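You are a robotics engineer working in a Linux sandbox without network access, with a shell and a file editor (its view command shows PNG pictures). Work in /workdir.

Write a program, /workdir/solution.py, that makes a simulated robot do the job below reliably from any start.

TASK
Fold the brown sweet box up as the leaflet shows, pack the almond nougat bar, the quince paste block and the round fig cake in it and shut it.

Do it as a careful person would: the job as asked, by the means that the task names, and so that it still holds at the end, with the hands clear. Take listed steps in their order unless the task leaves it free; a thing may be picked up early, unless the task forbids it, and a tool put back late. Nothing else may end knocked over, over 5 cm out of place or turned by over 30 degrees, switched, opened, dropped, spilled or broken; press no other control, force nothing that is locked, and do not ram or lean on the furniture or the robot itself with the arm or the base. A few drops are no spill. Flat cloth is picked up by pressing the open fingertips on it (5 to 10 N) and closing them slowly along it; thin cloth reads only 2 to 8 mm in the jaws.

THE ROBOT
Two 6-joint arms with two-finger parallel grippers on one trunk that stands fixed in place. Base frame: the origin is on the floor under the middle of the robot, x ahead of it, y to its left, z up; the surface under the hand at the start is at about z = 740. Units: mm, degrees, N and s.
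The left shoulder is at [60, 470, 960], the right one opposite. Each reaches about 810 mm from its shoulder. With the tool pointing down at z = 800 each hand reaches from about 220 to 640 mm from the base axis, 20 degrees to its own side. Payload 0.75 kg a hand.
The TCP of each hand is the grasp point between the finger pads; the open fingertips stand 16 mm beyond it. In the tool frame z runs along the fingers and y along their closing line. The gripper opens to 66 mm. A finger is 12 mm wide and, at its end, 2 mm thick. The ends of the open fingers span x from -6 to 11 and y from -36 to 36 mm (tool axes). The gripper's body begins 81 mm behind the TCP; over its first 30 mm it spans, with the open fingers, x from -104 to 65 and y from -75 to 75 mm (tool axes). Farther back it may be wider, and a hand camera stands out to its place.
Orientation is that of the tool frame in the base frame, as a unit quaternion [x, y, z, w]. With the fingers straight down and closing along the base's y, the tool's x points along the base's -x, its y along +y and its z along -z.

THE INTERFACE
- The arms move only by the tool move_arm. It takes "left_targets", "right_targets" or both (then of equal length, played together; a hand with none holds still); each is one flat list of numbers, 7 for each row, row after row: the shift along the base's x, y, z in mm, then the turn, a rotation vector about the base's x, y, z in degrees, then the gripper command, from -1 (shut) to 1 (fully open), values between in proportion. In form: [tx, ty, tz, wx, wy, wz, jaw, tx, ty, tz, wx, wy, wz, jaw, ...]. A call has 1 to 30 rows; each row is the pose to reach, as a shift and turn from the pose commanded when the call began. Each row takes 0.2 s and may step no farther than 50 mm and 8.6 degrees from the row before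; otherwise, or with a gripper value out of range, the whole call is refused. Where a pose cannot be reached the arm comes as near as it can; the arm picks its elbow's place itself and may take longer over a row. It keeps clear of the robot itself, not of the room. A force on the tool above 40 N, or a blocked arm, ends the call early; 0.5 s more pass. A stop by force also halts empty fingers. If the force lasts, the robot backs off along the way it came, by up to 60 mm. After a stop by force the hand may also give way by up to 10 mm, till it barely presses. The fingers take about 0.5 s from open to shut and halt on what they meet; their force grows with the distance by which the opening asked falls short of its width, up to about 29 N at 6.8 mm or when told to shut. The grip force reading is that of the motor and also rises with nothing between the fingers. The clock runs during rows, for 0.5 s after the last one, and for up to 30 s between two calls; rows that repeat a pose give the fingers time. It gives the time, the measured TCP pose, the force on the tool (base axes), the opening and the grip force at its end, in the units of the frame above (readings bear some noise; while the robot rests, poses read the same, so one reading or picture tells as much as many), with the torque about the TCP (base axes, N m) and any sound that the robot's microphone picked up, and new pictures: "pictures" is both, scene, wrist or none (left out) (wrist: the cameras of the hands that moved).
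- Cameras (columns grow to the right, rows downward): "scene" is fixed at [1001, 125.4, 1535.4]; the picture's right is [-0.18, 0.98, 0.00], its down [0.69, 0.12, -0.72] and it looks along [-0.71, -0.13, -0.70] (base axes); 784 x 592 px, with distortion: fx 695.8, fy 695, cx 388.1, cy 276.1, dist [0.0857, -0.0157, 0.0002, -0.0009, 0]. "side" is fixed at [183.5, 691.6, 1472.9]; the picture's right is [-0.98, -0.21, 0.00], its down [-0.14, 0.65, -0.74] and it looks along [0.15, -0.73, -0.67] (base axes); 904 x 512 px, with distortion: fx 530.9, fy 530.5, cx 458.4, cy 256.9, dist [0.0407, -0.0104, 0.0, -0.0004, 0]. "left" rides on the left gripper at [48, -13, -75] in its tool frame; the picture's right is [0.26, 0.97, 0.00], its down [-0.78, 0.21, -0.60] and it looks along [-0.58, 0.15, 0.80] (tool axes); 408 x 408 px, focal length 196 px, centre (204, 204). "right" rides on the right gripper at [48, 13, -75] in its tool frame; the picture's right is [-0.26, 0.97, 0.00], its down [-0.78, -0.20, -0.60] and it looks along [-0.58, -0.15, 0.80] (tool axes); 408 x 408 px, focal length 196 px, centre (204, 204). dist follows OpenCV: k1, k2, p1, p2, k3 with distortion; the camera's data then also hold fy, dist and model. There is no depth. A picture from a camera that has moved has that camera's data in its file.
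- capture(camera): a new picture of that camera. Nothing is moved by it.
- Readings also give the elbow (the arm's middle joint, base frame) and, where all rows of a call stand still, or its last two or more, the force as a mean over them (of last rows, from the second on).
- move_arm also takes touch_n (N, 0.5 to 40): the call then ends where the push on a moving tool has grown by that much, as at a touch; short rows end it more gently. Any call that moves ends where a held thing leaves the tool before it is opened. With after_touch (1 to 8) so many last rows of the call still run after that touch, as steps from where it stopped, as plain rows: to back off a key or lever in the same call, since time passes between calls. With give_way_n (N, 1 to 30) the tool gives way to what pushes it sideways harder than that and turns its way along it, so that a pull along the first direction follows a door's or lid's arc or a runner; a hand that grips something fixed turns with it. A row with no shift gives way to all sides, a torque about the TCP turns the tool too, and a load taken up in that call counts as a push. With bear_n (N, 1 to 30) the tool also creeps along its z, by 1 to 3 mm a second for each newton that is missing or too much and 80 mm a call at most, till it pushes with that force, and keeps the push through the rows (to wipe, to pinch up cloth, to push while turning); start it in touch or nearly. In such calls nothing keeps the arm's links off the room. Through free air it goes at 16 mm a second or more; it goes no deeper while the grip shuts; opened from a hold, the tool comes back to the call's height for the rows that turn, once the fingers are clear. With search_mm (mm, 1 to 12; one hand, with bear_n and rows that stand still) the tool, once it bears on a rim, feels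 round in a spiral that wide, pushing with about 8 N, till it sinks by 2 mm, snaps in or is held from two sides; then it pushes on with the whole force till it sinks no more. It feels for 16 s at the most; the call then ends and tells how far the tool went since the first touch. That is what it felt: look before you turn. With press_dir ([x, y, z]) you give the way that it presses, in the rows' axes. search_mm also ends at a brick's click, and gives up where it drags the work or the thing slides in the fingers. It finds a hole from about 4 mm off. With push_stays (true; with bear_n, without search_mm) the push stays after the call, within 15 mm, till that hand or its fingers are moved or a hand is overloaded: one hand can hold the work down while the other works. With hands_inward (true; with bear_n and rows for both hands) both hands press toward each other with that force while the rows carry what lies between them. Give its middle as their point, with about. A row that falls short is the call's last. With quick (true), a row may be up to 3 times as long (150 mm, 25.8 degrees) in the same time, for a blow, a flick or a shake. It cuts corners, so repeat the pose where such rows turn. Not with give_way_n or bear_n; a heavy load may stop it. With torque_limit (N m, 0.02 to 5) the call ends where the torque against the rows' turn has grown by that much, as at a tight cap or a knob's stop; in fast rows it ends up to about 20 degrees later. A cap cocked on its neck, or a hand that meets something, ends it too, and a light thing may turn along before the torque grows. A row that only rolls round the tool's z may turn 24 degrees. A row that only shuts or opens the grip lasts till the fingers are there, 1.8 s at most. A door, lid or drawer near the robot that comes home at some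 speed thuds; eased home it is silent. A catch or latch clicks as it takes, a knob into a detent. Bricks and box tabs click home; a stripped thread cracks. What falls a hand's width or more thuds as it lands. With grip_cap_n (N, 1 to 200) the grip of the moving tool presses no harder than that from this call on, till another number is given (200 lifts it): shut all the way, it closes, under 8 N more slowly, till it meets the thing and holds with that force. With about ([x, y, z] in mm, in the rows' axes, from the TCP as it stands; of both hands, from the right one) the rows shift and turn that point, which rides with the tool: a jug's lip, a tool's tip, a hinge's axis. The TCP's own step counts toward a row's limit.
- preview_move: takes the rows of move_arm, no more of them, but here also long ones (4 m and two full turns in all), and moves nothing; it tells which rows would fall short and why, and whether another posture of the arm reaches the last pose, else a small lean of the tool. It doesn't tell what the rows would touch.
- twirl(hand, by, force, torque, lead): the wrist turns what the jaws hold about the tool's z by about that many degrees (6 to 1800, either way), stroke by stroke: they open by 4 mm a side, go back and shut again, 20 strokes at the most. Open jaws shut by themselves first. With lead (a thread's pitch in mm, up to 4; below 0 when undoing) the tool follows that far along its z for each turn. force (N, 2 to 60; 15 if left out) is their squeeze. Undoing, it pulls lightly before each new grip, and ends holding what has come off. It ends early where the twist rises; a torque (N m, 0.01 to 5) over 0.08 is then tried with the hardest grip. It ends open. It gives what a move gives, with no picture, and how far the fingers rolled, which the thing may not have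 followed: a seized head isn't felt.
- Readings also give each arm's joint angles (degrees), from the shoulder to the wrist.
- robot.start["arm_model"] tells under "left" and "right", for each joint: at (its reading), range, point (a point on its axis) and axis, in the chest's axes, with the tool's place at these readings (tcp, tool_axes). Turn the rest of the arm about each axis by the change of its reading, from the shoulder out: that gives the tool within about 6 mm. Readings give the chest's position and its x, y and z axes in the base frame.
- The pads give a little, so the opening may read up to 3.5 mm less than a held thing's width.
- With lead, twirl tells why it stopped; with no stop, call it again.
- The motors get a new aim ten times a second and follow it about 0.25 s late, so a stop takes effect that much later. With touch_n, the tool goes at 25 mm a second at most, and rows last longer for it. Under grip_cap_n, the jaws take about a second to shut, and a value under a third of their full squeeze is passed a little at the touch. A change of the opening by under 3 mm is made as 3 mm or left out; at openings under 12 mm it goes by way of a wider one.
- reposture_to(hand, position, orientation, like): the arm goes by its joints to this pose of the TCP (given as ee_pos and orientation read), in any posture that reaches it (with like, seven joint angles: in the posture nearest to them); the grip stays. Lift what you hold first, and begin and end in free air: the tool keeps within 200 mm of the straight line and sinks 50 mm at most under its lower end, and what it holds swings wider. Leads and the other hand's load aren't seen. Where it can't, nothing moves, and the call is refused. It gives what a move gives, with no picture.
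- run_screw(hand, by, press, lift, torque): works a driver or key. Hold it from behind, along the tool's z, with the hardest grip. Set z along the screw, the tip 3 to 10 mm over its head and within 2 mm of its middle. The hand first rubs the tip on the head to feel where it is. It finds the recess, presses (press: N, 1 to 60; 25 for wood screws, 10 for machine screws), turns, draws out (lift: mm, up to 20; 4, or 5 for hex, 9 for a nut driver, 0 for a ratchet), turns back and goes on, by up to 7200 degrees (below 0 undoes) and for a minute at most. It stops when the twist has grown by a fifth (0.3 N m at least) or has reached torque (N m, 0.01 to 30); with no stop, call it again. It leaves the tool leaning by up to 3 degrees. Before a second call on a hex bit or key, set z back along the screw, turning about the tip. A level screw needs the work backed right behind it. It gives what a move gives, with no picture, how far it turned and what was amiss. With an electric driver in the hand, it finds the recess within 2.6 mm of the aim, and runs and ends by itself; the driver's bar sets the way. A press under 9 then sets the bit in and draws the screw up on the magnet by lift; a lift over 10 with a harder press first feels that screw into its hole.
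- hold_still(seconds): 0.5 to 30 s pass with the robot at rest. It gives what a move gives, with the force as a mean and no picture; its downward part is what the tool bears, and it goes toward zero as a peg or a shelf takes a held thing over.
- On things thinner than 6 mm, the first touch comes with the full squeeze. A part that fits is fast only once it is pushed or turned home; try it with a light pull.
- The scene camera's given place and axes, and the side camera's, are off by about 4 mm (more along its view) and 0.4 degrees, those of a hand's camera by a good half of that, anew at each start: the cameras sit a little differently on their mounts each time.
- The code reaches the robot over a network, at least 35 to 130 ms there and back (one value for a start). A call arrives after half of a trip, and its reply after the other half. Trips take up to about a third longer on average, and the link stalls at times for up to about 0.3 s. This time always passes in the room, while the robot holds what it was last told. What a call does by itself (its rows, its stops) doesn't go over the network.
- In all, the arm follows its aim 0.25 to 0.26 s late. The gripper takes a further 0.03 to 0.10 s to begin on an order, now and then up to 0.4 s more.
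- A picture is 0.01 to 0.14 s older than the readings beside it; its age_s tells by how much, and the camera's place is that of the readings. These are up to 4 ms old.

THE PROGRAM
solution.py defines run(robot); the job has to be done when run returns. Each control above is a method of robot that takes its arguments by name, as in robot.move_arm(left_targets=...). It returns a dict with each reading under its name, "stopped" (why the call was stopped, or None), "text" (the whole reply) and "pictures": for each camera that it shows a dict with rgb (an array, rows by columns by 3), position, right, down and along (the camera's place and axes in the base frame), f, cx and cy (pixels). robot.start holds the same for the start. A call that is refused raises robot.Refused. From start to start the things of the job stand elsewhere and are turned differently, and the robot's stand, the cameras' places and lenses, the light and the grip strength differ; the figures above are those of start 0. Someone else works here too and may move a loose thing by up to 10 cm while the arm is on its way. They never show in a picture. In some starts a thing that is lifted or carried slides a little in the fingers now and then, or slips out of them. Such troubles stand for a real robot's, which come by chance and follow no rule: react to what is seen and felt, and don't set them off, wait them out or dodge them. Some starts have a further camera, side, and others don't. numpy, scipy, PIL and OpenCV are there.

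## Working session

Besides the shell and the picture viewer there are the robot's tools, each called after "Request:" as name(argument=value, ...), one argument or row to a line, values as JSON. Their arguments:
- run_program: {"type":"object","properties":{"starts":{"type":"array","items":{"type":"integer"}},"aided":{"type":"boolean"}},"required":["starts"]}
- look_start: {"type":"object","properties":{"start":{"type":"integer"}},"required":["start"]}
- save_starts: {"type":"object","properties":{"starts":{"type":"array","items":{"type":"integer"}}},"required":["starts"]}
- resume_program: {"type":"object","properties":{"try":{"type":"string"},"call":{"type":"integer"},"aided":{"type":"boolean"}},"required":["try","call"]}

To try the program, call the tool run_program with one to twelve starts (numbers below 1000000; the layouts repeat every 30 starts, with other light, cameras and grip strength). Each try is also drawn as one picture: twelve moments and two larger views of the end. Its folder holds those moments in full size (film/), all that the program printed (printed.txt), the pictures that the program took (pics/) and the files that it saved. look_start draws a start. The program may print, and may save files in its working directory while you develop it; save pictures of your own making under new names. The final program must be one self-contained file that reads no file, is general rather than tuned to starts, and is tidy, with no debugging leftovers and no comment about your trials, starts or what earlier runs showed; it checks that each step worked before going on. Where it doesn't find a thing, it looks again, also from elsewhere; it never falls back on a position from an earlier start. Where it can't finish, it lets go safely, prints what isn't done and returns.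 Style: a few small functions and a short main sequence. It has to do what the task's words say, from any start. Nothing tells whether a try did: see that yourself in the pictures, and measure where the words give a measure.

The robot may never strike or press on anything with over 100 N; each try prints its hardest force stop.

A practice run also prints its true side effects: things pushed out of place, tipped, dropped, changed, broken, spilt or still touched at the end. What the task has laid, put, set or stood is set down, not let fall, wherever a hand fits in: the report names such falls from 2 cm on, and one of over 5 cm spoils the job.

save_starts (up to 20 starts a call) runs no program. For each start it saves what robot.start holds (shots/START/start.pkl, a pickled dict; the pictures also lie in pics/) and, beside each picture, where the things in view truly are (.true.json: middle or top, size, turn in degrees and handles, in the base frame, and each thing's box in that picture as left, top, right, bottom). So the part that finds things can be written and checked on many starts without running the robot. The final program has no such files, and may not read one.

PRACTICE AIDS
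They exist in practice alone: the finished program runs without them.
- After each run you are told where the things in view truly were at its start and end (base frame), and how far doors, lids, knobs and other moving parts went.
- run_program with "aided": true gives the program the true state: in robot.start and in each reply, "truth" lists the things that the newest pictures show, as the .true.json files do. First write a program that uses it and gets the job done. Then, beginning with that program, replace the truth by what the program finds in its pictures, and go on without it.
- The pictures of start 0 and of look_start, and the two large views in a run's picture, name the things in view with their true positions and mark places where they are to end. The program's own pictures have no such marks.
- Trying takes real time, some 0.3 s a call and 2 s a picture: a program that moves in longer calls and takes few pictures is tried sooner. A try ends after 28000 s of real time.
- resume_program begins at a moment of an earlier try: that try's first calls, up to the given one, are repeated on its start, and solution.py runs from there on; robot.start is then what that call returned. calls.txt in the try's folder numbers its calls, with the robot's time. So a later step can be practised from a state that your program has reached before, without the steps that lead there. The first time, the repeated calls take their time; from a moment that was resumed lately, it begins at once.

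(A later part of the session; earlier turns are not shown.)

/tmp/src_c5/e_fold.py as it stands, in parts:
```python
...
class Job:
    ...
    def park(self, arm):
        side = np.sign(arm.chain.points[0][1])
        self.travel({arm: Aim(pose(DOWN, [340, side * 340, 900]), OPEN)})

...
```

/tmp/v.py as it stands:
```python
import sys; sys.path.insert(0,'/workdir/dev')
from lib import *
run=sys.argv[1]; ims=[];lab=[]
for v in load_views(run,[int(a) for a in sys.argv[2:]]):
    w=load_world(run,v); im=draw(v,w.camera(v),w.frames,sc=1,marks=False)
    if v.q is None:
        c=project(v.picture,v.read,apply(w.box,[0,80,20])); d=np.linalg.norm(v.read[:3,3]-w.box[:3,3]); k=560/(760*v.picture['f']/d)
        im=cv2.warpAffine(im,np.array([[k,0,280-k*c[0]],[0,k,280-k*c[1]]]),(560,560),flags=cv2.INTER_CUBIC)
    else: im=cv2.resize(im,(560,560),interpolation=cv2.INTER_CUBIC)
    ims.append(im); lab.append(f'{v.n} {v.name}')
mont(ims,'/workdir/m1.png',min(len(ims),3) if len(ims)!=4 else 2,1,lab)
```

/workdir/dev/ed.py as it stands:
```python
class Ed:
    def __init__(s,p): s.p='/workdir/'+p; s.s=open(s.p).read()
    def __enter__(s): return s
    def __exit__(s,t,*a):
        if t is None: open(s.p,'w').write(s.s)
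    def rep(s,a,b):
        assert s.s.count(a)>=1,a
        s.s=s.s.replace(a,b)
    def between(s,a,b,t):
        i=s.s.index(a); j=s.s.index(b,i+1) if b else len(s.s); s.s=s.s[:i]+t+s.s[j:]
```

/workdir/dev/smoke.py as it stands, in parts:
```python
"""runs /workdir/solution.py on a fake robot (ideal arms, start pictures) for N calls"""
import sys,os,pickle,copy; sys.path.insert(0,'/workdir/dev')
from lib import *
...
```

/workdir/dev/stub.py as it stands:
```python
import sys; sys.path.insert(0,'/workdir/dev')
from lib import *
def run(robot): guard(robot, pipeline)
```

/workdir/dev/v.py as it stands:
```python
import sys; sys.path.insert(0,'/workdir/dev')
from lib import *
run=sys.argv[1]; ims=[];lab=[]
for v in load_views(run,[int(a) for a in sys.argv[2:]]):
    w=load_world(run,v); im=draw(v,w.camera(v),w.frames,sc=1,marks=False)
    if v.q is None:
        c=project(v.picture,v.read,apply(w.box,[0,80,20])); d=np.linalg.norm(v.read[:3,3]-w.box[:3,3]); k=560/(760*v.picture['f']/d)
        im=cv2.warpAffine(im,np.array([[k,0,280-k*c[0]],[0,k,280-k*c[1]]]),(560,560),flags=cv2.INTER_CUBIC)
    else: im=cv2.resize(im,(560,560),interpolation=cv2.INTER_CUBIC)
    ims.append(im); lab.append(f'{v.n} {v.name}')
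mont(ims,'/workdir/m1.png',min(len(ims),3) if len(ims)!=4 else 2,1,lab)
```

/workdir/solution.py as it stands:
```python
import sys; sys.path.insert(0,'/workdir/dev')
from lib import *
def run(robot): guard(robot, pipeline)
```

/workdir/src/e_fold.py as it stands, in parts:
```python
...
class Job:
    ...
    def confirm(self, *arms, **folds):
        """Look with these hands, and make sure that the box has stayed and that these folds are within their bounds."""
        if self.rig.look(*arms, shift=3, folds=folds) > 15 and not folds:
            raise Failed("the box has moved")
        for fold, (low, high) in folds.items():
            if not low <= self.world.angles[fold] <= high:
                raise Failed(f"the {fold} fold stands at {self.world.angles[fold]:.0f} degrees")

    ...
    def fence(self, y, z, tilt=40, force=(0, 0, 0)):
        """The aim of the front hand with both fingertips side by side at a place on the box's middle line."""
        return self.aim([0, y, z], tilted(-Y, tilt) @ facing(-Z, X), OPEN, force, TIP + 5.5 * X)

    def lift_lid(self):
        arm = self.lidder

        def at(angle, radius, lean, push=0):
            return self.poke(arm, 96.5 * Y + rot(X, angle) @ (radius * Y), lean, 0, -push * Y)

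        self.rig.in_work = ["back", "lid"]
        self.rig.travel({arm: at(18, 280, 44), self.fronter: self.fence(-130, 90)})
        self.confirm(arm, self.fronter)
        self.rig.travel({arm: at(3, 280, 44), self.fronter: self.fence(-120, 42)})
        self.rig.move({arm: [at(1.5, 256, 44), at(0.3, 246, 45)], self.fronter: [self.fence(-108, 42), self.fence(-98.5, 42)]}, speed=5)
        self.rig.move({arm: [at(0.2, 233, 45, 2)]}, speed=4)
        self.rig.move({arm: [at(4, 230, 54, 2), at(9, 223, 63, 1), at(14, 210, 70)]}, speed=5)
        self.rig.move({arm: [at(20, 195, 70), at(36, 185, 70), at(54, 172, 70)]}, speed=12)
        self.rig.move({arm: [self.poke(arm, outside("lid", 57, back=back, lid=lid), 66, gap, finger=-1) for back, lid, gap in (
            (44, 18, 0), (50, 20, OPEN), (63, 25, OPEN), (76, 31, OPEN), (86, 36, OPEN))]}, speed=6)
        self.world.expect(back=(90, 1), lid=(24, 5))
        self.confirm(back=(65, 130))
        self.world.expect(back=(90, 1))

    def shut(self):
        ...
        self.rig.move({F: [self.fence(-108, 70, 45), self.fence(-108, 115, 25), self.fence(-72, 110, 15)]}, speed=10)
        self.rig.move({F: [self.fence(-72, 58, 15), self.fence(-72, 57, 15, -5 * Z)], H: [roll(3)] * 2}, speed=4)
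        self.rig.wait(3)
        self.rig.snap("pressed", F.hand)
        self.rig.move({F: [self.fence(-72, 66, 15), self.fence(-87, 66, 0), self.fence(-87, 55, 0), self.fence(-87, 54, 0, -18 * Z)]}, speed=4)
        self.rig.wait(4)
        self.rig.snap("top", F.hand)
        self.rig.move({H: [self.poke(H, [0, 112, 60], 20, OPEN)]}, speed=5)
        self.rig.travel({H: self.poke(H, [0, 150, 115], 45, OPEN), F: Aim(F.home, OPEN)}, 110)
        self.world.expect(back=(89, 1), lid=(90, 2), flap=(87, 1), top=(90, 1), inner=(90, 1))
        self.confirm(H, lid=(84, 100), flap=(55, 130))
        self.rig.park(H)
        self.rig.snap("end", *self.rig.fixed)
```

```bash
cd /workdir && cat > /tmp/ed3.py <<'E'
import sys; sys.path.insert(0,'/workdir/dev')
from ed import Ed
with Ed('src/e_fold.py') as e:
    e.rep("self.confirm(back=(65, 130))","self.confirm(back=(65, 112))")
    e.rep("F: Aim(F.home, OPEN)}, 110)","F: self.fence(-90, 115, 30)}, 110)")
    e.rep("self.confirm(H, lid=(84, 100), flap=(55, 130))\n        self.rig.park(H)","self.confirm(H, F, lid=(84, 100), flap=(55, 130))\n        self.rig.park()")
E
python /tmp/ed3.py; python dev/smoke.py 70 2 | tail -1; python dev/t_dry.py 0,0 0 9 | grep -v B:lid | cut -c1-150
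```

```text
smoke ok 71

== 0 edge 134.0 154.0;  fig [471. 348.]->[520. 380.];  paste [ 409. -382.]->[ 410. -420.];  nougat [ 261. -377.]->[ 280. -440.] lean 15 t0.1;dry 332 f
dry ok 480

== 9 edge 202.0 206.0;  fig [516. 361.]->[520. 410.];  nougat [ 319. -450.]->[ 320. -500.];dry 318 folding the near wing l [-88.  64.  33.] q [ 39.  3
dry ok 465
```

```bash
cd /workdir && printf "import sys; sys.path.insert(0,'/workdir/dev')\nfrom lib import *\ndef f(g):\n    g.fixed=['scene']; pipeline(g)\ndef run(robot): guard(robot, f)\n" > dev/stub_noside.py; cp dev/stub_noside.py solution.py; python dev/smoke.py 70 2 | tail -1
```

```text
smoke ok 71
```

Request:
run_program(
  starts=[34,38,39,47,49,52,53,55,80,111],
  aided=true,
)

```text
start 34: the program ran to its end; ended at 494 s after 245 calls; force stops 0; side effects: none; picture: runs/057_start34/film.png
truly, at the start (base frame, mm): brown sweet box middle [376.0, -193.0, 741.0], turned -6.0 degrees; almond nougat bar middle [474.0, -477.0, 750.0], turned 130.0 degrees; brown sweet box inside top [376.0, -191.0, 743.0], turned -6.0 degrees; quince paste block middle [321.0, -458.0, 751.0], turned 140.0 degrees; round fig cake middle [378.0, 326.0, 751.0], turned 179.0 degrees; brown sweet box left back ear middle [271.0, -59.0, 741.0], turned to 0.0 degrees (shut 90.0, open 0.0); brown sweet box left lid wing middle [294.0, 61.0, 741.0], turned to 0.0 degrees (shut 90.0, open 0.0); brown sweet box back wall middle [389.0, -71.0, 741.0], turned to -0.0 degrees (shut 90.0, open 0.0); brown sweet box inner wall middle [357.0, -375.0, 741.0], turned to -0.0 degrees (shut 90.0, open 0.0); brown sweet box wall top middle [360.0, -346.0, 741.0], turned to -0.0 degrees (shut 90.0, open 0.0); brown sweet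 box lid middle [401.0, 47.0, 741.0], turned to 0.0 degrees (shut 90.0, open 0.0); brown sweet box front wall middle [363.0, -316.0, 741.0], turned to -0.0 degrees (shut 90.0, open 0.0); brown sweet box left side middle [258.0, -181.0, 741.0], turned to 0.0 degrees (shut 90.0, open 0.0); brown sweet box left front ear middle [246.0, -303.0, 741.0], turned to -0.0 degrees (shut 90.0, open 0.0); brown sweet box right front ear middle [481.0, -327.0, 741.0], turned to -0.0 degrees (shut 90.0, open 0.0); brown sweet box lid flap middle [412.0, 160.0, 741.0], turned to 0.0 degrees (shut 90.0, open 0.0)
truly, at the end (base frame, mm): brown sweet box middle [527.0, 199.0, 742.0], turned -24.0 degrees; almond nougat bar middle [474.0, -477.0, 750.0], turned 130.0 degrees; brown sweet box inside top [528.0, 200.0, 743.0], turned -24.0 degrees; quince paste block middle [321.0, -458.0, 751.0], turned 140.0 degrees; round fig cake middle [374.0, 470.0, 751.0], turned 179.0 degrees; brown sweet box left side middle [444.0, 236.0, 768.0], turned to 90.8 degrees (shut 90.0, open 0.0); brown sweet box left back ear middle [510.0, 312.0, 768.0], turned to 83.9 degrees (shut 90.0, open 0.0); brown sweet box left lid wing middle [530.0, 466.0, 742.0], turned to 0.1 degrees (shut 90.0, open 0.0); brown sweet box left front ear middle [432.0, 139.0, 768.0], turned to 88.0 degrees (shut 90.0, open 0.0); brown sweet box back wall middle [578.0, 311.0, 742.0], turned to -0.0 degrees (shut 90.0, open 0.0); brown sweet box inner wall middle [484.0, 103.0, 799.0], turned to 67.6 degrees (shut 90.0, open 0.0); brown sweet box lid middle [627.0, 419.0, 741.0], turned to 0.0 degrees (shut 90.0, open 0.0); brown sweet box right back ear middle [623.0, 261.0, 767.0], turned to 84.6 degrees (shut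 90.0, open 0.0); brown sweet box wall top middle [473.0, 80.0, 786.0], turned to 39.8 degrees (shut 90.0, open 0.0); brown sweet box front wall middle [480.0, 96.0, 762.0], turned to 50.8 degrees (shut 90.0, open 0.0); brown sweet box right side middle [610.0, 161.0, 768.0], turned to 91.1 degrees (shut 90.0, open 0.0)
truly, parts that move: brown sweet box left back ear turns from 90 (shut) to 0 (open) degrees: 0 at the start, -65.5 to 147.7 on the way, 83.9 at the end; brown sweet box left lid wing turns from 90 (shut) to 0 (open) degrees: 0 at the start, 0 to 0.1 on the way, 0.1 at the end; brown sweet box back wall turns from 90 (shut) to 0 (open) degrees: -0 at the start, -0.3 to 8.8 on the way, -0 at the end; brown sweet box inner wall turns from 90 (shut) to 0 (open) degrees: -0 at the start, -0 to 118.7 on the way, 67.6 at the end; brown sweet box wall top turns from 90 (shut) to 0 (open) degrees: -0 at the start, -0 to 74.3 on the way, 39.8 at the end; brown sweet box lid turns from 90 (shut) to 0 (open) degrees: 0 at the start, 0 to 0.3 on the way, 0 at the end; brown sweet box front wall turns from 90 (shut) to 0 (open) degrees: -0 at the start, -0 to 94.7 on the way, 50.8 at the end; brown sweet box left side turns from 90 (shut) to 0 (open) degrees: 0 at the start, 0 to 157 on the way, 90.8 at the end
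NOT DONE rolling in the inner wall

start 38: the program ran to its end; ended at 1001 s after 494 calls; force stops 0; side effects: none; picture: runs/057_start38/film.png
truly, at the start (base frame, mm): brown sweet box middle [446.0, -137.0, 741.0], turned 31.0 degrees; almond nougat bar middle [509.0, -474.0, 750.0], turned -123.0 degrees; brown sweet box inside top [445.0, -136.0, 743.0], turned 31.0 degrees; quince paste block middle [764.0, -363.0, 751.0], turned -128.0 degrees; round fig cake middle [430.0, 379.0, 751.0], turned -171.0 degrees; brown sweet box lid middle [321.0, 69.0, 741.0], turned to 0.0 degrees (shut 90.0, open 0.0); brown sweet box back wall middle [382.0, -32.0, 741.0], turned to -0.0 degrees (shut 90.0, open 0.0); brown sweet box right lid wing middle [412.0, 128.0, 741.0], turned to 0.0 degrees (shut 90.0, open 0.0); brown sweet box left lid wing middle [227.0, 17.0, 741.0], turned to 0.0 degrees (shut 90.0, open 0.0); brown sweet box right back ear middle [484.0, 29.0, 741.0], turned to 0.0 degrees (shut 90.0, open 0.0); brown sweet box lid flap middle [262.0, 166.0, 741.0], turned to 0.0 degrees (shut 90.0, open 0.0); brown sweet box left back ear middle [282.0, -93.0, 741.0], turned to 0.0 degrees (shut 90.0, open 0.0); brown sweet box left front ear middle [409.0, -303.0, 741.0], turned to -0.0 degrees (shut 90.0, open 0.0); brown sweet box left side middle [345.0, -198.0, 741.0], turned to 0.0 degrees (shut 90.0, open 0.0); brown sweet box front wall middle [510.0, -242.0, 741.0], turned to -0.0 degrees (shut 90.0, open 0.0); brown sweet box wall top middle [526.0, -268.0, 741.0], turned to -0.0 degrees (shut 90.0, open 0.0)
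truly, at the end (base frame, mm): brown sweet box middle [366.0, -4.0, 741.0], turned 0.0 degrees; almond nougat bar middle [399.0, -4.0, 753.0], turned -90.0 degrees; brown sweet box inside top [366.0, -2.0, 743.0], turned 0.0 degrees; quince paste block middle [331.0, -35.0, 754.0], turned -90.0 degrees; round fig cake middle [335.0, 45.0, 754.0], turned -169.0 degrees; brown sweet box wall top middle [366.0, -97.0, 795.0], turned to 89.0 degrees (shut 90.0, open 0.0); brown sweet box front wall middle [366.0, -100.0, 768.0], turned to 89.5 degrees (shut 90.0, open 0.0); brown sweet box back wall middle [365.0, 94.0, 768.0], turned to 87.7 degrees (shut 90.0, open 0.0); brown sweet box left front ear middle [304.0, -97.0, 768.0], turned to 89.6 degrees (shut 90.0, open 0.0); brown sweet box inner wall middle [366.0, -94.0, 769.0], turned to 91.5 degrees (shut 90.0, open 0.0); brown sweet box left back ear middle [303.0, 90.0, 768.0], turned to 89.5 degrees (shut 90.0, open 0.0); brown sweet box lid flap middle [366.0, -89.0, 766.0], turned to 84.3 degrees (shut 90.0, open 0.0); brown sweet box right front ear middle [428.0, -97.0, 768.0], turned to 89.6 degrees (shut 90.0, open 0.0); brown sweet box right back ear middle [428.0, 90.0, 768.0], turned to 89.5 degrees (shut 90.0, open 0.0); brown sweet box lid middle [366.0, 3.0, 791.0], turned to 94.1 degrees (shut 90.0, open 0.0); brown sweet box left lid wing middle [280.0, 0.0, 771.0], turned to 94.4 degrees (shut 90.0, open 0.0)
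truly, parts that move: brown sweet box lid turns from 90 (shut) to 0 (open) degrees: 0 at the start, -1.3 to 94.1 on the way, 94.1 at the end; brown sweet box back wall turns from 90 (shut) to 0 (open) degrees: -0 at the start, -1 to 90.5 on the way, 87.7 at the end; brown sweet box right lid wing turns from 90 (shut) to 0 (open) degrees: 0 at the start, 0 to 160.7 on the way, 93.6 at the end; brown sweet box left lid wing turns from 90 (shut) to 0 (open) degrees: 0 at the start, 0 to 162.1 on the way, 94.4 at the end; brown sweet box right back ear turns from 90 (shut) to 0 (open) degrees: 0 at the start, -73.1 to 148.9 on the way, 89.5 at the end; brown sweet box lid flap turns from 90 (shut) to 0 (open) degrees: 0 at the start, 0 to 116.9 on the way, 84.3 at the end; brown sweet box left back ear turns from 90 (shut) to 0 (open) degrees: 0 at the start, -55.1 to 147.5 on the way, 89.5 at the end; brown sweet box left front ear turns from 90 (shut) to 0 (open) degrees: -0 at the start, -55.1 to 136.7 on the way, 89.6 at the end

start 39: the program ran to its end; ended at 939 s after 469 calls; force stops 0; side effects: none; picture: runs/057_start39/film.png
truly, at the start (base frame, mm): brown sweet box middle [445.0, 35.0, 741.0], turned 155.0 degrees; almond nougat bar middle [319.0, -450.0, 750.0], turned 106.0 degrees; brown sweet box inside top [444.0, 33.0, 743.0], turned 155.0 degrees; quince paste block middle [468.0, -480.0, 751.0], turned -116.0 degrees; round fig cake middle [516.0, 361.0, 751.0], turned -169.0 degrees; brown sweet box right side middle [337.0, 84.0, 741.0], turned to 0.0 degrees (shut 90.0, open 0.0); brown sweet box left lid wing middle [440.0, -233.0, 741.0], turned to 0.0 degrees (shut 90.0, open 0.0); brown sweet box lid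 middle [343.0, -184.0, 741.0], turned to 0.0 degrees (shut 90.0, open 0.0); brown sweet box lid flap middle [296.0, -287.0, 741.0], turned to 0.0 degrees (shut 90.0, open 0.0); brown sweet box right front ear middle [389.0, 195.0, 741.0], turned to -0.0 degrees (shut 90.0, open 0.0); brown sweet box right back ear middle [286.0, -27.0, 741.0], turned to 0.0 degrees (shut 90.0, open 0.0); brown sweet box front wall middle [496.0, 146.0, 741.0], turned to -0.0 degrees (shut 90.0, open 0.0); brown sweet box back wall middle [393.0, -77.0, 741.0], turned to -0.0 degrees (shut 90.0, open 0.0); brown sweet box wall top middle [509.0, 174.0, 741.0], turned to -0.0 degrees (shut 90.0, open 0.0); brown sweet box left back ear middle [500.0, -126.0, 741.0], turned to 0.0 degrees (shut 90.0, open 0.0); brown sweet box right lid wing middle [244.0, -142.0, 741.0], turned to 0.0 degrees (shut 90.0, open 0.0)
truly, at the end (base frame, mm): brown sweet box middle [372.0, 0.0, 741.0], turned -178.0 degrees; almond nougat bar middle [402.0, 1.0, 753.0], turned 92.0 degrees; brown sweet box inside top [372.0, -2.0, 743.0], turned -178.0 degrees; quince paste block middle [340.0, -34.0, 754.0], turned -88.0 degrees; round fig cake middle [339.0, 46.0, 754.0], turned -167.0 degrees; brown sweet box wall top middle [369.0, 93.0, 795.0], turned to 90.0 degrees (shut 90.0, open 0.0); brown sweet box back wall middle [375.0, -98.0, 768.0], turned to 87.7 degrees (shut 90.0, open 0.0); brown sweet box front wall middle [369.0, 97.0, 768.0], turned to 89.5 degrees (shut 90.0, open 0.0); brown sweet box right back ear middle [312.0, -95.0, 768.0], turned to 89.5 degrees (shut 90.0, open 0.0); brown sweet box right front ear middle [307.0, 91.0, 768.0], turned to 89.6 degrees (shut 90.0, open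 0.0); brown sweet box inner wall middle [369.0, 90.0, 768.0], turned to 90.4 degrees (shut 90.0, open 0.0); brown sweet box lid flap middle [369.0, 86.0, 766.0], turned to 84.2 degrees (shut 90.0, open 0.0); brown sweet box left front ear middle [431.0, 95.0, 768.0], turned to 89.6 degrees (shut 90.0, open 0.0); brown sweet box left back ear middle [437.0, -92.0, 768.0], turned to 89.5 degrees (shut 90.0, open 0.0); brown sweet box lid middle [372.0, -7.0, 791.0], turned to 94.2 degrees (shut 90.0, open 0.0); brown sweet box right lid wing middle [286.0, -7.0, 770.0], turned to 93.5 degrees (shut 90.0, open 0.0)
truly, parts that move: brown sweet box right side turns from 90 (shut) to 0 (open) degrees: 0 at the start, 0 to 156.1 on the way, 89.7 at the end; brown sweet box left lid wing turns from 90 (shut) to 0 (open) degrees: 0 at the start, 0 to 154.8 on the way, 89.6 at the end; brown sweet box lid turns from 90 (shut) to 0 (open) degrees: 0 at the start, -0.5 to 94.2 on the way, 94.2 at the end; brown sweet box lid flap turns from 90 (shut) to 0 (open) degrees: 0 at the start, -0.4 to 116.9 on the way, 84.2 at the end; brown sweet box right front ear turns from 90 (shut) to 0 (open) degrees: -0 at the start, -62.6 to 135.8 on the way, 89.6 at the end; brown sweet box right back ear turns from 90 (shut) to 0 (open) degrees: 0 at the start, -62.6 to 148.9 on the way, 89.5 at the end; brown sweet box front wall turns from 90 (shut) to 0 (open) degrees: -0 at the start, -0.1 to 92.7 on the way, 89.5 at the end; brown sweet box back wall turns from 90 (shut) to 0 (open) degrees: -0 at the start, -0.7 to 90.5 on the way, 87.7 at the end

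start 47: the program ran to its end; ended at 939 s after 459 calls; force stops 0; side effects: none; picture: runs/057_start47/film.png
truly, at the start (base frame, mm): brown sweet box middle [440.0, -121.0, 741.0], turned -8.0 degrees; almond nougat bar middle [538.0, -438.0, 750.0], turned 111.0 degrees; brown sweet box inside top [440.0, -120.0, 743.0], turned -8.0 degrees; quince paste block middle [650.0, -253.0, 751.0], turned 44.0 degrees; round fig cake middle [446.0, 367.0, 751.0], turned 61.0 degrees; brown sweet box left back ear middle [342.0, 17.0, 741.0], turned to 0.0 degrees (shut 90.0, open 0.0); brown sweet box left lid wing middle [370.0, 137.0, 741.0], turned to 0.0 degrees (shut 90.0, open 0.0); brown sweet box inner wall middle [413.0, -302.0, 741.0], turned to -0.0 degrees (shut 90.0, open 0.0); brown sweet box wall top middle [418.0, -273.0, 741.0], turned to -0.0 degrees (shut 90.0, open 0.0); brown sweet box left front ear middle [305.0, -225.0, 741.0], turned to -0.0 degrees (shut 90.0, open 0.0); brown sweet box lid middle [476.0, 117.0, 741.0], turned to 0.0 degrees (shut 90.0, open 0.0); brown sweet box back wall middle [458.0, 0.0, 741.0], turned to -0.0 degrees (shut 90.0, open 0.0); brown sweet box front wall middle [422.0, -243.0, 741.0], turned to -0.0 degrees (shut 90.0, open 0.0); brown sweet box left side middle [323.0, -104.0, 741.0], turned to 0.0 degrees (shut 90.0, open 0.0); brown sweet box lid flap middle [493.0, 229.0, 741.0], turned to 0.0 degrees (shut 90.0, open 0.0); brown sweet box right front ear middle [539.0, -260.0, 741.0], turned to -0.0 degrees (shut 90.0, open 0.0)
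truly, at the end (base frame, mm): brown sweet box middle [377.0, 6.0, 741.0], turned 0.0 degrees; almond nougat bar middle [407.0, 4.0, 753.0], turned 90.0 degrees; brown sweet box inside top [377.0, 8.0, 743.0], turned 0.0 degrees; quince paste block middle [343.0, -26.0, 754.0], turned 90.0 degrees; round fig cake middle [345.0, 54.0, 754.0], turned 60.0 degrees; brown sweet box wall top middle [378.0, -88.0, 795.0], turned to 89.0 degrees (shut 90.0, open 0.0); brown sweet box back wall middle [377.0, 104.0, 768.0], turned to 87.8 degrees (shut 90.0, open 0.0); brown sweet box left back ear middle [315.0, 99.0, 768.0], turned to 89.5 degrees (shut 90.0, open 0.0); brown sweet box front wall middle [378.0, -91.0, 768.0], turned to 89.5 degrees (shut 90.0, open 0.0); brown sweet box left front ear middle [315.0, -88.0, 768.0], turned to 89.6 degrees (shut 90.0, open 0.0); brown sweet box inner wall middle [378.0, -84.0, 769.0], turned to 91.5 degrees (shut 90.0, open 0.0); brown sweet box right back ear middle [439.0, 100.0, 768.0], turned to 89.5 degrees (shut 90.0, open 0.0); brown sweet box lid flap middle [378.0, -80.0, 766.0], turned to 84.1 degrees (shut 90.0, open 0.0); brown sweet box right front ear middle [440.0, -87.0, 768.0], turned to 89.6 degrees (shut 90.0, open 0.0); brown sweet box lid middle [377.0, 13.0, 791.0], turned to 94.2 degrees (shut 90.0, open 0.0); brown sweet box left lid wing middle [291.0, 10.0, 770.0], turned to 92.3 degrees (shut 90.0, open 0.0)
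truly, parts that move: brown sweet box left back ear turns from 90 (shut) to 0 (open) degrees: 0 at the start, -53.4 to 147.6 on the way, 89.5 at the end; brown sweet box left lid wing turns from 90 (shut) to 0 (open) degrees: 0 at the start, 0 to 158.2 on the way, 92.3 at the end; brown sweet box inner wall turns from 90 (shut) to 0 (open) degrees: -0 at the start, -0 to 117.5 on the way, 91.5 at the end; brown sweet box wall top turns from 90 (shut) to 0 (open) degrees: -0 at the start, -0 to 96.4 on the way, 89 at the end; brown sweet box left front ear turns from 90 (shut) to 0 (open) degrees: -0 at the start, -53.5 to 135.8 on the way, 89.6 at the end; brown sweet box lid turns from 90 (shut) to 0 (open) degrees: 0 at the start, -1.2 to 94.3 on the way, 94.2 at the end; brown sweet box back wall turns from 90 (shut) to 0 (open) degrees: -0 at the start, -0.3 to 90.5 on the way, 87.8 at the end; brown sweet box front wall turns from 90 (shut) to 0 (open) degrees: -0 at the start, -0.1 to 93.7 on the way, 89.5 at the end

start 49: the program ran to its end; ended at 824 s after 404 calls; force stops 0; side effects: none; picture: runs/057_start49/film.png
truly, at the start (base frame, mm): brown sweet box middle [404.0, -196.0, 741.0], turned -3.0 degrees; almond nougat bar middle [308.0, -535.0, 750.0], turned -124.0 degrees; brown sweet box inside top [404.0, -194.0, 743.0], turned -3.0 degrees; quince paste block middle [447.0, -585.0, 751.0], turned -19.0 degrees; round fig cake middle [399.0, 275.0, 751.0], turned 48.0 degrees; brown sweet box left back ear middle [292.0, -68.0, 741.0], turned to 0.0 degrees (shut 90.0, open 0.0); brown sweet box left lid wing middle [307.0, 54.0, 741.0], turned to 0.0 degrees (shut 90.0, open 0.0); brown sweet box back wall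 middle [409.0, -72.0, 741.0], turned to -0.0 degrees (shut 90.0, open 0.0); brown sweet box lid middle [415.0, 45.0, 741.0], turned to 0.0 degrees (shut 90.0, open 0.0); brown sweet box left side middle [286.0, -190.0, 741.0], turned to 0.0 degrees (shut 90.0, open 0.0); brown sweet box lid flap middle [420.0, 159.0, 741.0], turned to 0.0 degrees (shut 90.0, open 0.0); brown sweet box inner wall middle [395.0, -378.0, 741.0], turned to -0.0 degrees (shut 90.0, open 0.0); brown sweet box right lid wing middle [523.0, 44.0, 741.0], turned to 0.0 degrees (shut 90.0, open 0.0); brown sweet box right back ear middle [527.0, -79.0, 741.0], turned to 0.0 degrees (shut 90.0, open 0.0); brown sweet box wall top middle [396.0, -349.0, 741.0], turned to -0.0 degrees (shut 90.0, open 0.0); brown sweet box front wall middle [398.0, -319.0, 741.0], turned to -0.0 degrees (shut 90.0, open 0.0)
truly, at the end (base frame, mm): brown sweet box middle [363.0, -1.0, 741.0], turned 0.0 degrees; almond nougat bar middle [396.0, -3.0, 753.0], turned -91.0 degrees; quince paste block middle [332.0, -36.0, 754.0], turned -90.0 degrees; round fig cake middle [332.0, 48.0, 754.0], turned 50.0 degrees; brown sweet box wall top middle [363.0, -94.0, 795.0], turned to 89.9 degrees (shut 90.0, open 0.0); brown sweet box front wall middle [363.0, -97.0, 768.0], turned to 89.5 degrees (shut 90.0, open 0.0); brown sweet box back wall middle [363.0, 97.0, 768.0], turned to 87.7 degrees (shut 90.0, open 0.0); brown sweet box left front ear middle [301.0, -94.0, 768.0], turned to 89.6 degrees (shut 90.0, open 0.0); brown sweet box left back ear middle [301.0, 93.0, 768.0], turned to 89.5 degrees (shut 90.0, open 0.0); brown sweet box inner wall middle [363.0, -91.0, 768.0], turned to 90.6 degrees (shut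 90.0, open 0.0); brown sweet box lid flap middle [363.0, -86.0, 766.0], turned to 84.2 degrees (shut 90.0, open 0.0); brown sweet box right front ear middle [425.0, -94.0, 768.0], turned to 89.6 degrees (shut 90.0, open 0.0); sweet box leaflet middle [720.0, -313.0, 873.0], turned -84.0 degrees; brown sweet box lid middle [363.0, 6.0, 791.0], turned to 94.2 degrees (shut 90.0, open 0.0); brown sweet box left lid wing middle [277.0, 4.0, 770.0], turned to 92.5 degrees (shut 90.0, open 0.0); brown sweet box left side middle [271.0, -1.0, 768.0], turned to 89.8 degrees (shut 90.0, open 0.0)
truly, parts that move: brown sweet box left back ear turns from 90 (shut) to 0 (open) degrees: 0 at the start, -56.1 to 152.6 on the way, 89.5 at the end; brown sweet box left lid wing turns from 90 (shut) to 0 (open) degrees: 0 at the start, 0 to 158.4 on the way, 92.5 at the end; brown sweet box back wall turns from 90 (shut) to 0 (open) degrees: -0 at the start, -0.2 to 90.5 on the way, 87.7 at the end; brown sweet box lid turns from 90 (shut) to 0 (open) degrees: 0 at the start, -1.2 to 94.3 on the way, 94.2 at the end; brown sweet box left side turns from 90 (shut) to 0 (open) degrees: 0 at the start, 0 to 154.1 on the way, 89.8 at the end; brown sweet box lid flap turns from 90 (shut) to 0 (open) degrees: 0 at the start, 0 to 118.3 on the way, 84.2 at the end; brown sweet box inner wall turns from 90 (shut) to 0 (open) degrees: -0 at the start, -0 to 116.6 on the way, 90.6 at the end; brown sweet box right lid wing turns from 90 (shut) to 0 (open) degrees: 0 at the start, 0 to 159.6 on the way, 92.8 at the end

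start 52: the program ran to its end; ended at 696 s after 336 calls; force stops 0; side effects: fig cake on the floor; picture: runs/057_start52/film.png
truly, at the start (base frame, mm): brown sweet box middle [434.0, -90.0, 741.0], turned -10.0 degrees; almond nougat bar middle [310.0, -455.0, 750.0], turned 158.0 degrees; brown sweet box inside top [434.0, -89.0, 743.0], turned -10.0 degrees; quince paste block middle [544.0, -479.0, 751.0], turned 46.0 degrees; round fig cake middle [650.0, 310.0, 751.0], turned -161.0 degrees; brown sweet box left back ear middle [338.0, 50.0, 741.0], turned to 0.0 degrees (shut 90.0, open 0.0); brown sweet box back wall middle [455.0, 31.0, 741.0], turned to -0.0 degrees (shut 90.0, open 0.0); brown sweet box left side middle [318.0, -71.0, 741.0], turned to 0.0 degrees (shut 90.0, open 0.0); brown sweet box left lid wing middle [369.0, 169.0, 741.0], turned to 0.0 degrees (shut 90.0, open 0.0); brown sweet box inner wall middle [403.0, -270.0, 741.0], turned to -0.0 degrees (shut 90.0, open 0.0); brown sweet box lid middle [475.0, 147.0, 741.0], turned to 0.0 degrees (shut 90.0, open 0.0); brown sweet box wall top middle [408.0, -241.0, 741.0], turned to -0.0 degrees (shut 90.0, open 0.0); brown sweet box front wall middle [413.0, -212.0, 741.0], turned to -0.0 degrees (shut 90.0, open 0.0); brown sweet box left front ear middle [297.0, -191.0, 741.0], turned to -0.0 degrees (shut 90.0, open 0.0); brown sweet box right back ear middle [571.0, 10.0, 741.0], turned to 0.0 degrees (shut 90.0, open 0.0); brown sweet box right front ear middle [530.0, -231.0, 741.0], turned to -0.0 degrees (shut 90.0, open 0.0)
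truly, at the end (base frame, mm): brown sweet box middle [512.0, 296.0, 742.0], turned -30.0 degrees; almond nougat bar middle [310.0, -455.0, 750.0], turned 158.0 degrees; brown sweet box inside top [513.0, 298.0, 743.0], turned -30.0 degrees; quince paste block middle [544.0, -479.0, 751.0], turned 46.0 degrees; round fig cake middle [787.0, 594.0, 11.0], turned 151.0 degrees; brown sweet box left side middle [432.0, 342.0, 768.0], turned to 88.3 degrees (shut 90.0, open 0.0); brown sweet box left front ear middle [410.0, 244.0, 769.0], turned to 84.3 degrees (shut 90.0, open 0.0); brown sweet box left back ear middle [505.0, 412.0, 769.0], turned to 83.0 degrees (shut 90.0, open 0.0); brown sweet box inner wall middle [455.0, 196.0, 796.0], turned to 58.7 degrees (shut 90.0, open 0.0); brown sweet box wall top middle [444.0, 176.0, 779.0], turned to 50.0 degrees (shut 90.0, open 0.0); brown sweet box front wall middle [454.0, 194.0, 758.0], turned to 39.4 degrees (shut 90.0, open 0.0); brown sweet box back wall middle [573.0, 403.0, 742.0], turned to -0.0 degrees (shut 90.0, open 0.0); brown sweet box right front ear middle [519.0, 183.0, 768.0], turned to 87.4 degrees (shut 90.0, open 0.0); brown sweet box right back ear middle [613.0, 349.0, 768.0], turned to 84.1 degrees (shut 90.0, open 0.0); brown sweet box right side middle [591.0, 251.0, 768.0], turned to 90.9 degrees (shut 90.0, open 0.0); brown sweet box left lid wing middle [539.0, 562.0, 742.0], turned to 0.9 degrees (shut 90.0, open 0.0)
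truly, parts that move: brown sweet box left back ear turns from 90 (shut) to 0 (open) degrees: 0 at the start, -53 to 146.4 on the way, 83 at the end; brown sweet box back wall turns from 90 (shut) to 0 (open) degrees: -0 at the start, -0.2 to 6.4 on the way, -0 at the end; brown sweet box left side turns from 90 (shut) to 0 (open) degrees: 0 at the start, 0 to 153.2 on the way, 88.3 at the end; brown sweet box left lid wing turns from 90 (shut) to 0 (open) degrees: 0 at the start, 0 to 0.9 on the way, 0.9 at the end; brown sweet box inner wall turns from 90 (shut) to 0 (open) degrees: -0 at the start, -0 to 111.4 on the way, 58.7 at the end; brown sweet box lid turns from 90 (shut) to 0 (open) degrees: 0 at the start, -0.1 to 0.7 on the way, 0 at the end; brown sweet box wall top turns from 90 (shut) to 0 (open) degrees: -0 at the start, -0 to 96.5 on the way, 50 at the end; brown sweet box front wall turns from 90 (shut) to 0 (open) degrees: -0 at the start, -0 to 95.1 on the way, 39.4 at the end
NOT DONE rolling in the inner wall

start 53: the program ran to its end; ended at 778 s after 395 calls; force stops 0; side effects: none; picture: runs/057_start53/film.png
truly, at the start (base frame, mm): brown sweet box middle [438.0, -31.0, 741.0], turned 22.0 degrees; almond nougat bar middle [489.0, -357.0, 750.0], turned 108.0 degrees; brown sweet box inside top [437.0, -29.0, 743.0], turned 22.0 degrees; quince paste block middle [618.0, -397.0, 751.0], turned -47.0 degrees; round fig cake middle [546.0, 406.0, 751.0], turned -28.0 degrees; brown sweet box back wall middle [391.0, 83.0, 741.0], turned to -0.0 degrees (shut 90.0, open 0.0); brown sweet box left back ear middle [282.0, 37.0, 741.0], turned to 0.0 degrees (shut 90.0, open 0.0); brown sweet box lid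 middle [346.0, 192.0, 741.0], turned to 0.0 degrees (shut 90.0, open 0.0); brown sweet box left front ear middle [376.0, -189.0, 741.0], turned to -0.0 degrees (shut 90.0, open 0.0); brown sweet box left lid wing middle [245.0, 154.0, 741.0], turned to 0.0 degrees (shut 90.0, open 0.0); brown sweet box left side middle [329.0, -76.0, 741.0], turned to 0.0 degrees (shut 90.0, open 0.0); brown sweet box right back ear middle [500.0, 127.0, 741.0], turned to 0.0 degrees (shut 90.0, open 0.0); brown sweet box inner wall middle [507.0, -200.0, 741.0], turned to -0.0 degrees (shut 90.0, open 0.0); brown sweet box wall top middle [496.0, -173.0, 741.0], turned to -0.0 degrees (shut 90.0, open 0.0); brown sweet box front wall middle [485.0, -145.0, 741.0], turned to -0.0 degrees (shut 90.0, open 0.0); brown sweet box right lid wing middle [444.0, 236.0, 741.0], turned to 0.0 degrees (shut 90.0, open 0.0)
truly, at the end (base frame, mm): brown sweet box middle [439.0, 13.0, 742.0], turned -15.0 degrees; almond nougat bar middle [489.0, -439.0, 750.0], turned 108.0 degrees; brown sweet box inside top [440.0, 15.0, 743.0], turned -15.0 degrees; quince paste block middle [618.0, -397.0, 751.0], turned -47.0 degrees; round fig cake middle [546.0, 406.0, 751.0], turned -28.0 degrees; brown sweet box left lid wing middle [399.0, 278.0, 742.0], turned to 0.2 degrees (shut 90.0, open 0.0); brown sweet box lid flap middle [532.0, 356.0, 742.0], turned to 0.2 degrees (shut 90.0, open 0.0); brown sweet box lid middle [502.0, 246.0, 741.0], turned to 0.0 degrees (shut 90.0, open 0.0); brown sweet box left back ear middle [403.0, 121.0, 768.0], turned to 88.2 degrees (shut 90.0, open 0.0); brown sweet box wall top middle [406.0, -111.0, 786.0], turned to 52.0 degrees (shut 90.0, open 0.0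); brown sweet box inner wall middle [412.0, -86.0, 795.0], turned to 65.0 degrees (shut 90.0, open 0.0); brown sweet box back wall middle [471.0, 132.0, 742.0], turned to -0.0 degrees (shut 90.0, open 0.0); brown sweet box front wall middle [410.0, -96.0, 762.0], turned to 51.1 degrees (shut 90.0, open 0.0); brown sweet box right front ear middle [474.0, -94.0, 767.0], turned to 88.1 degrees (shut 90.0, open 0.0); brown sweet box left front ear middle [354.0, -62.0, 768.0], turned to 86.7 degrees (shut 90.0, open 0.0); brown sweet box right lid wing middle [607.0, 222.0, 742.0], turned to 0.4 degrees (shut 90.0, open 0.0)
truly, parts that move: brown sweet box back wall turns from 90 (shut) to 0 (open) degrees: -0 at the start, -0.6 to 7.6 on the way, -0 at the end; brown sweet box left back ear turns from 90 (shut) to 0 (open) degrees: 0 at the start, -54.8 to 155 on the way, 88.2 at the end; brown sweet box lid turns from 90 (shut) to 0 (open) degrees: 0 at the start, -0.1 to 1 on the way, 0 at the end; brown sweet box left front ear turns from 90 (shut) to 0 (open) degrees: -0 at the start, -54.9 to 136.6 on the way, 86.7 at the end; brown sweet box left lid wing turns from 90 (shut) to 0 (open) degrees: 0 at the start, 0 to 0.2 on the way, 0.2 at the end; brown sweet box left side turns from 90 (shut) to 0 (open) degrees: 0 at the start, 0 to 153.7 on the way, 89.5 at the end; brown sweet box right back ear turns from 90 (shut) to 0 (open) degrees: 0 at the start, -72.3 to 147.3 on the way, 83.8 at the end; brown sweet box inner wall turns from 90 (shut) to 0 (open) degrees: -0 at the start, -0 to 112.9 on the way, 65 at the end
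NOT DONE rolling in the inner wall

start 55: the program ran to its end; ended at 860 s after 436 calls; force stops 0; side effects: none; picture: runs/057_start55/film.png
truly, at the start (base frame, mm): brown sweet box middle [428.0, -77.0, 741.0], turned 43.0 degrees; almond nougat bar middle [350.0, -329.0, 750.0], turned -170.0 degrees; brown sweet box inside top [427.0, -76.0, 743.0], turned 43.0 degrees; quince paste block middle [608.0, -307.0, 751.0], turned 27.0 degrees; round fig cake middle [484.0, 477.0, 751.0], turned 124.0 degrees; brown sweet box lid middle [263.0, 99.0, 741.0], turned to 0.0 degrees (shut 90.0, open 0.0); brown sweet box right lid wing middle [340.0, 175.0, 741.0], turned to 0.0 degrees (shut 90.0, open 0.0); brown sweet box back wall middle [344.0, 13.0, 741.0], turned to -0.0 degrees (shut 90.0, open 0.0); brown sweet box right back ear middle [431.0, 93.0, 741.0], turned to 0.0 degrees (shut 90.0, open 0.0); brown sweet box left lid wing middle [182.0, 28.0, 741.0], turned to 0.0 degrees (shut 90.0, open 0.0); brown sweet box lid flap middle [186.0, 182.0, 741.0], turned to 0.0 degrees (shut 90.0, open 0.0); brown sweet box left back ear middle [258.0, -68.0, 741.0], turned to 0.0 degrees (shut 90.0, open 0.0); brown sweet box left side middle [342.0, -158.0, 741.0], turned to 0.0 degrees (shut 90.0, open 0.0); brown sweet box right side middle [514.0, 4.0, 741.0], turned to 0.0 degrees (shut 90.0, open 0.0); brown sweet box left front ear middle [426.0, -247.0, 741.0], turned to -0.0 degrees (shut 90.0, open 0.0); brown sweet box front wall middle [513.0, -167.0, 741.0], turned to -0.0 degrees (shut 90.0, open 0.0)
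truly, at the end (base frame, mm): brown sweet box middle [369.0, -2.0, 741.0], turned 0.0 degrees; almond nougat bar middle [400.0, -2.0, 753.0], turned -91.0 degrees; brown sweet box inside top [369.0, -1.0, 743.0], turned 0.0 degrees; quince paste block middle [335.0, -33.0, 754.0], turned 89.0 degrees; round fig cake middle [339.0, 45.0, 754.0], turned 122.0 degrees; brown sweet box wall top middle [368.0, -96.0, 795.0], turned to 89.7 degrees (shut 90.0, open 0.0); brown sweet box front wall middle [368.0, -99.0, 768.0], turned to 89.5 degrees (shut 90.0, open 0.0); brown sweet box left front ear middle [306.0, -95.0, 768.0], turned to 89.6 degrees (shut 90.0, open 0.0); brown sweet box inner wall middle [368.0, -93.0, 768.0], turned to 90.7 degrees (shut 90.0, open 0.0); brown sweet box lid flap middle [368.0, -88.0, 771.0], turned to 85.7 degrees (shut 90.0, open 0.0); brown sweet box back wall middle [369.0, 95.0, 768.0], turned to 87.7 degrees (shut 90.0, open 0.0); brown sweet box right front ear middle [430.0, -96.0, 768.0], turned to 89.6 degrees (shut 90.0, open 0.0); brown sweet box left back ear middle [307.0, 92.0, 768.0], turned to 89.5 degrees (shut 90.0, open 0.0); brown sweet box right back ear middle [432.0, 91.0, 768.0], turned to 89.5 degrees (shut 90.0, open 0.0); brown sweet box lid middle [369.0, 5.0, 794.0], turned to 92.8 degrees (shut 90.0, open 0.0); brown sweet box left side middle [277.0, -2.0, 768.0], turned to 90.2 degrees (shut 90.0, open 0.0)
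truly, parts that move: brown sweet box lid turns from 90 (shut) to 0 (open) degrees: 0 at the start, -3.1 to 92.9 on the way, 92.8 at the end; brown sweet box right lid wing turns from 90 (shut) to 0 (open) degrees: 0 at the start, 0 to 160.1 on the way, 93 at the end; brown sweet box back wall turns from 90 (shut) to 0 (open) degrees: -0 at the start, -0.1 to 90.5 on the way, 87.7 at the end; brown sweet box right back ear turns from 90 (shut) to 0 (open) degrees: 0 at the start, -70.7 to 148.4 on the way, 89.5 at the end; brown sweet box left lid wing turns from 90 (shut) to 0 (open) degrees: 0 at the start, 0 to 161.6 on the way, 94.5 at the end; brown sweet box lid flap turns from 90 (shut) to 0 (open) degrees: 0 at the start, 0 to 121.4 on the way, 85.7 at the end; brown sweet box left back ear turns from 90 (shut) to 0 (open) degrees: 0 at the start, -57.4 to 154.7 on the way, 89.5 at the end; brown sweet box left side turns from 90 (shut) to 0 (open) degrees: 0 at the start, 0 to 154.5 on the way, 90.2 at the end

start 80: the program ran to its end; ended at 950 s after 468 calls; force stops 0; side effects: none; picture: runs/057_start80/film.png
truly, at the start (base frame, mm): brown sweet box middle [409.0, -35.0, 741.0], turned 10.0 degrees; almond nougat bar middle [432.0, -392.0, 750.0], turned -83.0 degrees; brown sweet box inside top [409.0, -34.0, 743.0], turned 10.0 degrees; quince paste block middle [612.0, -188.0, 751.0], turned -129.0 degrees; round fig cake middle [505.0, 531.0, 751.0], turned 71.0 degrees; brown sweet box lid middle [365.0, 202.0, 741.0], turned to 0.0 degrees (shut 90.0, open 0.0); brown sweet box left lid wing middle [258.0, 186.0, 741.0], turned to 0.0 degrees (shut 90.0, open 0.0); brown sweet box back wall middle [387.0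, 86.0, 741.0], turned to -0.0 degrees (shut 90.0, open 0.0); brown sweet box left back ear middle [271.0, 64.0, 741.0], turned to 0.0 degrees (shut 90.0, open 0.0); brown sweet box left front ear middle [315.0, -177.0, 741.0], turned to -0.0 degrees (shut 90.0, open 0.0); brown sweet box inner wall middle [442.0, -215.0, 741.0], turned to -0.0 degrees (shut 90.0, open 0.0); brown sweet box wall top middle [436.0, -186.0, 741.0], turned to -0.0 degrees (shut 90.0, open 0.0); brown sweet box front wall middle [431.0, -157.0, 741.0], turned to -0.0 degrees (shut 90.0, open 0.0); brown sweet box right lid wing middle [471.0, 225.0, 741.0], turned to 0.0 degrees (shut 90.0, open 0.0); brown sweet box lid flap middle [345.0, 313.0, 741.0], turned to 0.0 degrees (shut 90.0, open 0.0); brown sweet box right back ear middle [503.0, 106.0, 741.0], turned to 0.0 degrees (shut 90.0, open 0.0)
truly, at the end (base frame, mm): brown sweet box middle [365.0, 0.0, 741.0], turned 0.0 degrees; almond nougat bar middle [396.0, 5.0, 753.0], turned -90.0 degrees; brown sweet box inside top [365.0, 2.0, 743.0], turned 0.0 degrees; quince paste block middle [332.0, -28.0, 754.0], turned -90.0 degrees; round fig cake middle [334.0, 45.0, 754.0], turned 71.0 degrees; brown sweet box wall top middle [366.0, -93.0, 795.0], turned to 89.4 degrees (shut 90.0, open 0.0); brown sweet box front wall middle [366.0, -97.0, 768.0], turned to 89.5 degrees (shut 90.0, open 0.0); brown sweet box back wall middle [365.0, 98.0, 768.0], turned to 87.7 degrees (shut 90.0, open 0.0); brown sweet box left front ear middle [304.0, -94.0, 768.0], turned to 89.6 degrees (shut 90.0, open 0.0); brown sweet box inner wall middle [366.0, -90.0, 768.0], turned to 91.1 degrees (shut 90.0, open 0.0); brown sweet box left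 back ear middle [302.0, 93.0, 768.0], turned to 89.5 degrees (shut 90.0, open 0.0); brown sweet box lid flap middle [366.0, -86.0, 770.0], turned to 85.3 degrees (shut 90.0, open 0.0); brown sweet box right front ear middle [428.0, -93.0, 768.0], turned to 89.6 degrees (shut 90.0, open 0.0); brown sweet box right back ear middle [427.0, 94.0, 768.0], turned to 89.5 degrees (shut 90.0, open 0.0); brown sweet box lid middle [365.0, 7.0, 793.0], turned to 93.2 degrees (shut 90.0, open 0.0); brown sweet box left lid wing middle [280.0, 3.0, 772.0], turned to 94.9 degrees (shut 90.0, open 0.0)
truly, parts that move: brown sweet box lid turns from 90 (shut) to 0 (open) degrees: 0 at the start, -1.1 to 93.2 on the way, 93.2 at the end; brown sweet box left lid wing turns from 90 (shut) to 0 (open) degrees: 0 at the start, 0 to 162.3 on the way, 94.9 at the end; brown sweet box back wall turns from 90 (shut) to 0 (open) degrees: -0 at the start, -0.2 to 90.5 on the way, 87.7 at the end; brown sweet box left back ear turns from 90 (shut) to 0 (open) degrees: 0 at the start, -54.9 to 154.1 on the way, 89.5 at the end; brown sweet box left front ear turns from 90 (shut) to 0 (open) degrees: -0 at the start, -55 to 135.7 on the way, 89.6 at the end; brown sweet box inner wall turns from 90 (shut) to 0 (open) degrees: -0 at the start, -0 to 116.5 on the way, 91.1 at the end; brown sweet box wall top turns from 90 (shut) to 0 (open) degrees: -0 at the start, -0 to 97 on the way, 89.4 at the end; brown sweet box front wall turns from 90 (shut) to 0 (open) degrees: -0 at the start, -1.1 to 91 on the way, 89.5 at the end

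start 111: the program ran to its end; ended at 977 s after 488 calls; force stops 0; side effects: none; picture: runs/057_start111/film.png
truly, at the start (base frame, mm): brown sweet box middle [418.0, -1.0, 741.0], turned -4.0 degrees; almond nougat bar middle [517.0, -385.0, 750.0], turned -14.0 degrees; brown sweet box inside top [418.0, 0.0, 743.0], turned -4.0 degrees; quince paste block middle [371.0, -318.0, 751.0], turned 105.0 degrees; round fig cake middle [506.0, 466.0, 751.0], turned -151.0 degrees; brown sweet box inner wall middle [405.0, -184.0, 741.0], turned to -0.0 degrees (shut 90.0, open 0.0); brown sweet box wall top middle [407.0, -154.0, 741.0], turned to -0.0 degrees (shut 90.0, open 0.0); brown sweet box front wall middle [410.0, -124.0, 741.0], turned to -0.0 degrees (shut 90.0, open 0.0); brown sweet box right front ear middle [527.0, -132.0, 741.0], turned to -0.0 degrees (shut 90.0, open 0.0); brown sweet box left back ear middle [309.0, 129.0, 741.0], turned to 0.0 degrees (shut 90.0, open 0.0); brown sweet box left front ear middle [292.0, -116.0, 741.0], turned to -0.0 degrees (shut 90.0, open 0.0); brown sweet box back wall middle [427.0, 122.0, 741.0], turned to -0.0 degrees (shut 90.0, open 0.0); brown sweet box left side middle [300.0, 7.0, 741.0], turned to 0.0 degrees (shut 90.0, open 0.0); brown sweet box left lid wing middle [327.0, 250.0, 741.0], turned to 0.0 degrees (shut 90.0, open 0.0); brown sweet box lid middle [435.0, 239.0, 741.0], turned to 0.0 degrees (shut 90.0, open 0.0); brown sweet box right side middle [536.0, -10.0, 741.0], turned to 0.0 degrees (shut 90.0, open 0.0)
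truly, at the end (base frame, mm): brown sweet box middle [376.0, -43.0, 741.0], turned -10.0 degrees; almond nougat bar middle [419.0, -25.0, 753.0], turned -98.0 degrees; brown sweet box inside top [376.0, -41.0, 743.0], turned -10.0 degrees; quince paste block middle [349.0, -50.0, 754.0], turned 84.0 degrees; round fig cake middle [354.0, 14.0, 754.0], turned -153.0 degrees; brown sweet box lid flap middle [417.0, 190.0, 923.0], turned to 70.1 degrees (shut 90.0, open 0.0); brown sweet box left lid wing middle [321.0, 153.0, 843.0], turned to 88.4 degrees (shut 90.0, open 0.0); brown sweet box lid middle [410.0, 153.0, 829.0], turned to 44.7 degrees (shut 90.0, open 0.0); brown sweet box wall top middle [360.0, -135.0, 795.0], turned to 80.9 degrees (shut 90.0, open 0.0); brown sweet box front wall middle [359.0, -138.0, 768.0], turned to 89.5 degrees (shut 90.0, open 0.0); brown sweet box inner wall middle [361.0, -131.0, 769.0], turned to 98.2 degrees (shut 90.0, open 0.0); brown sweet box right front ear middle [421.0, -146.0, 768.0], turned to 89.6 degrees (shut 90.0, open 0.0); brown sweet box left front ear middle [298.0, -124.0, 769.0], turned to 89.6 degrees (shut 90.0, open 0.0); brown sweet box right lid wing middle [492.0, 123.0, 843.0], turned to 93.6 degrees (shut 90.0, open 0.0); brown sweet box left back ear middle [331.0, 63.0, 769.0], turned to 84.4 degrees (shut 90.0, open 0.0); brown sweet box back wall middle [397.0, 78.0, 747.0], turned to 11.9 degrees (shut 90.0, open 0.0)
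truly, parts that move: brown sweet box inner wall turns from 90 (shut) to 0 (open) degrees: -0 at the start, -0 to 111.9 on the way, 98.2 at the end; brown sweet box wall top turns from 90 (shut) to 0 (open) degrees: -0 at the start, -0 to 97 on the way, 80.9 at the end; brown sweet box front wall turns from 90 (shut) to 0 (open) degrees: -0 at the start, -0.1 to 91.8 on the way, 89.5 at the end; brown sweet box right front ear turns from 90 (shut) to 0 (open) degrees: -0 at the start, -72.5 to 141.3 on the way, 89.6 at the end; brown sweet box left back ear turns from 90 (shut) to 0 (open) degrees: 0 at the start, -61.6 to 147.8 on the way, 84.4 at the end; brown sweet box left front ear turns from 90 (shut) to 0 (open) degrees: -0 at the start, -61.7 to 136.2 on the way, 89.6 at the end; brown sweet box back wall turns from 90 (shut) to 0 (open) degrees: -0 at the start, -0.6 to 90.5 on the way, 11.9 at the end; brown sweet box left side turns from 90 (shut) to 0 (open) degrees: 0 at the start, 0 to 155.8 on the way, 88.8 at the end
NOT DONE shutting the lid
```

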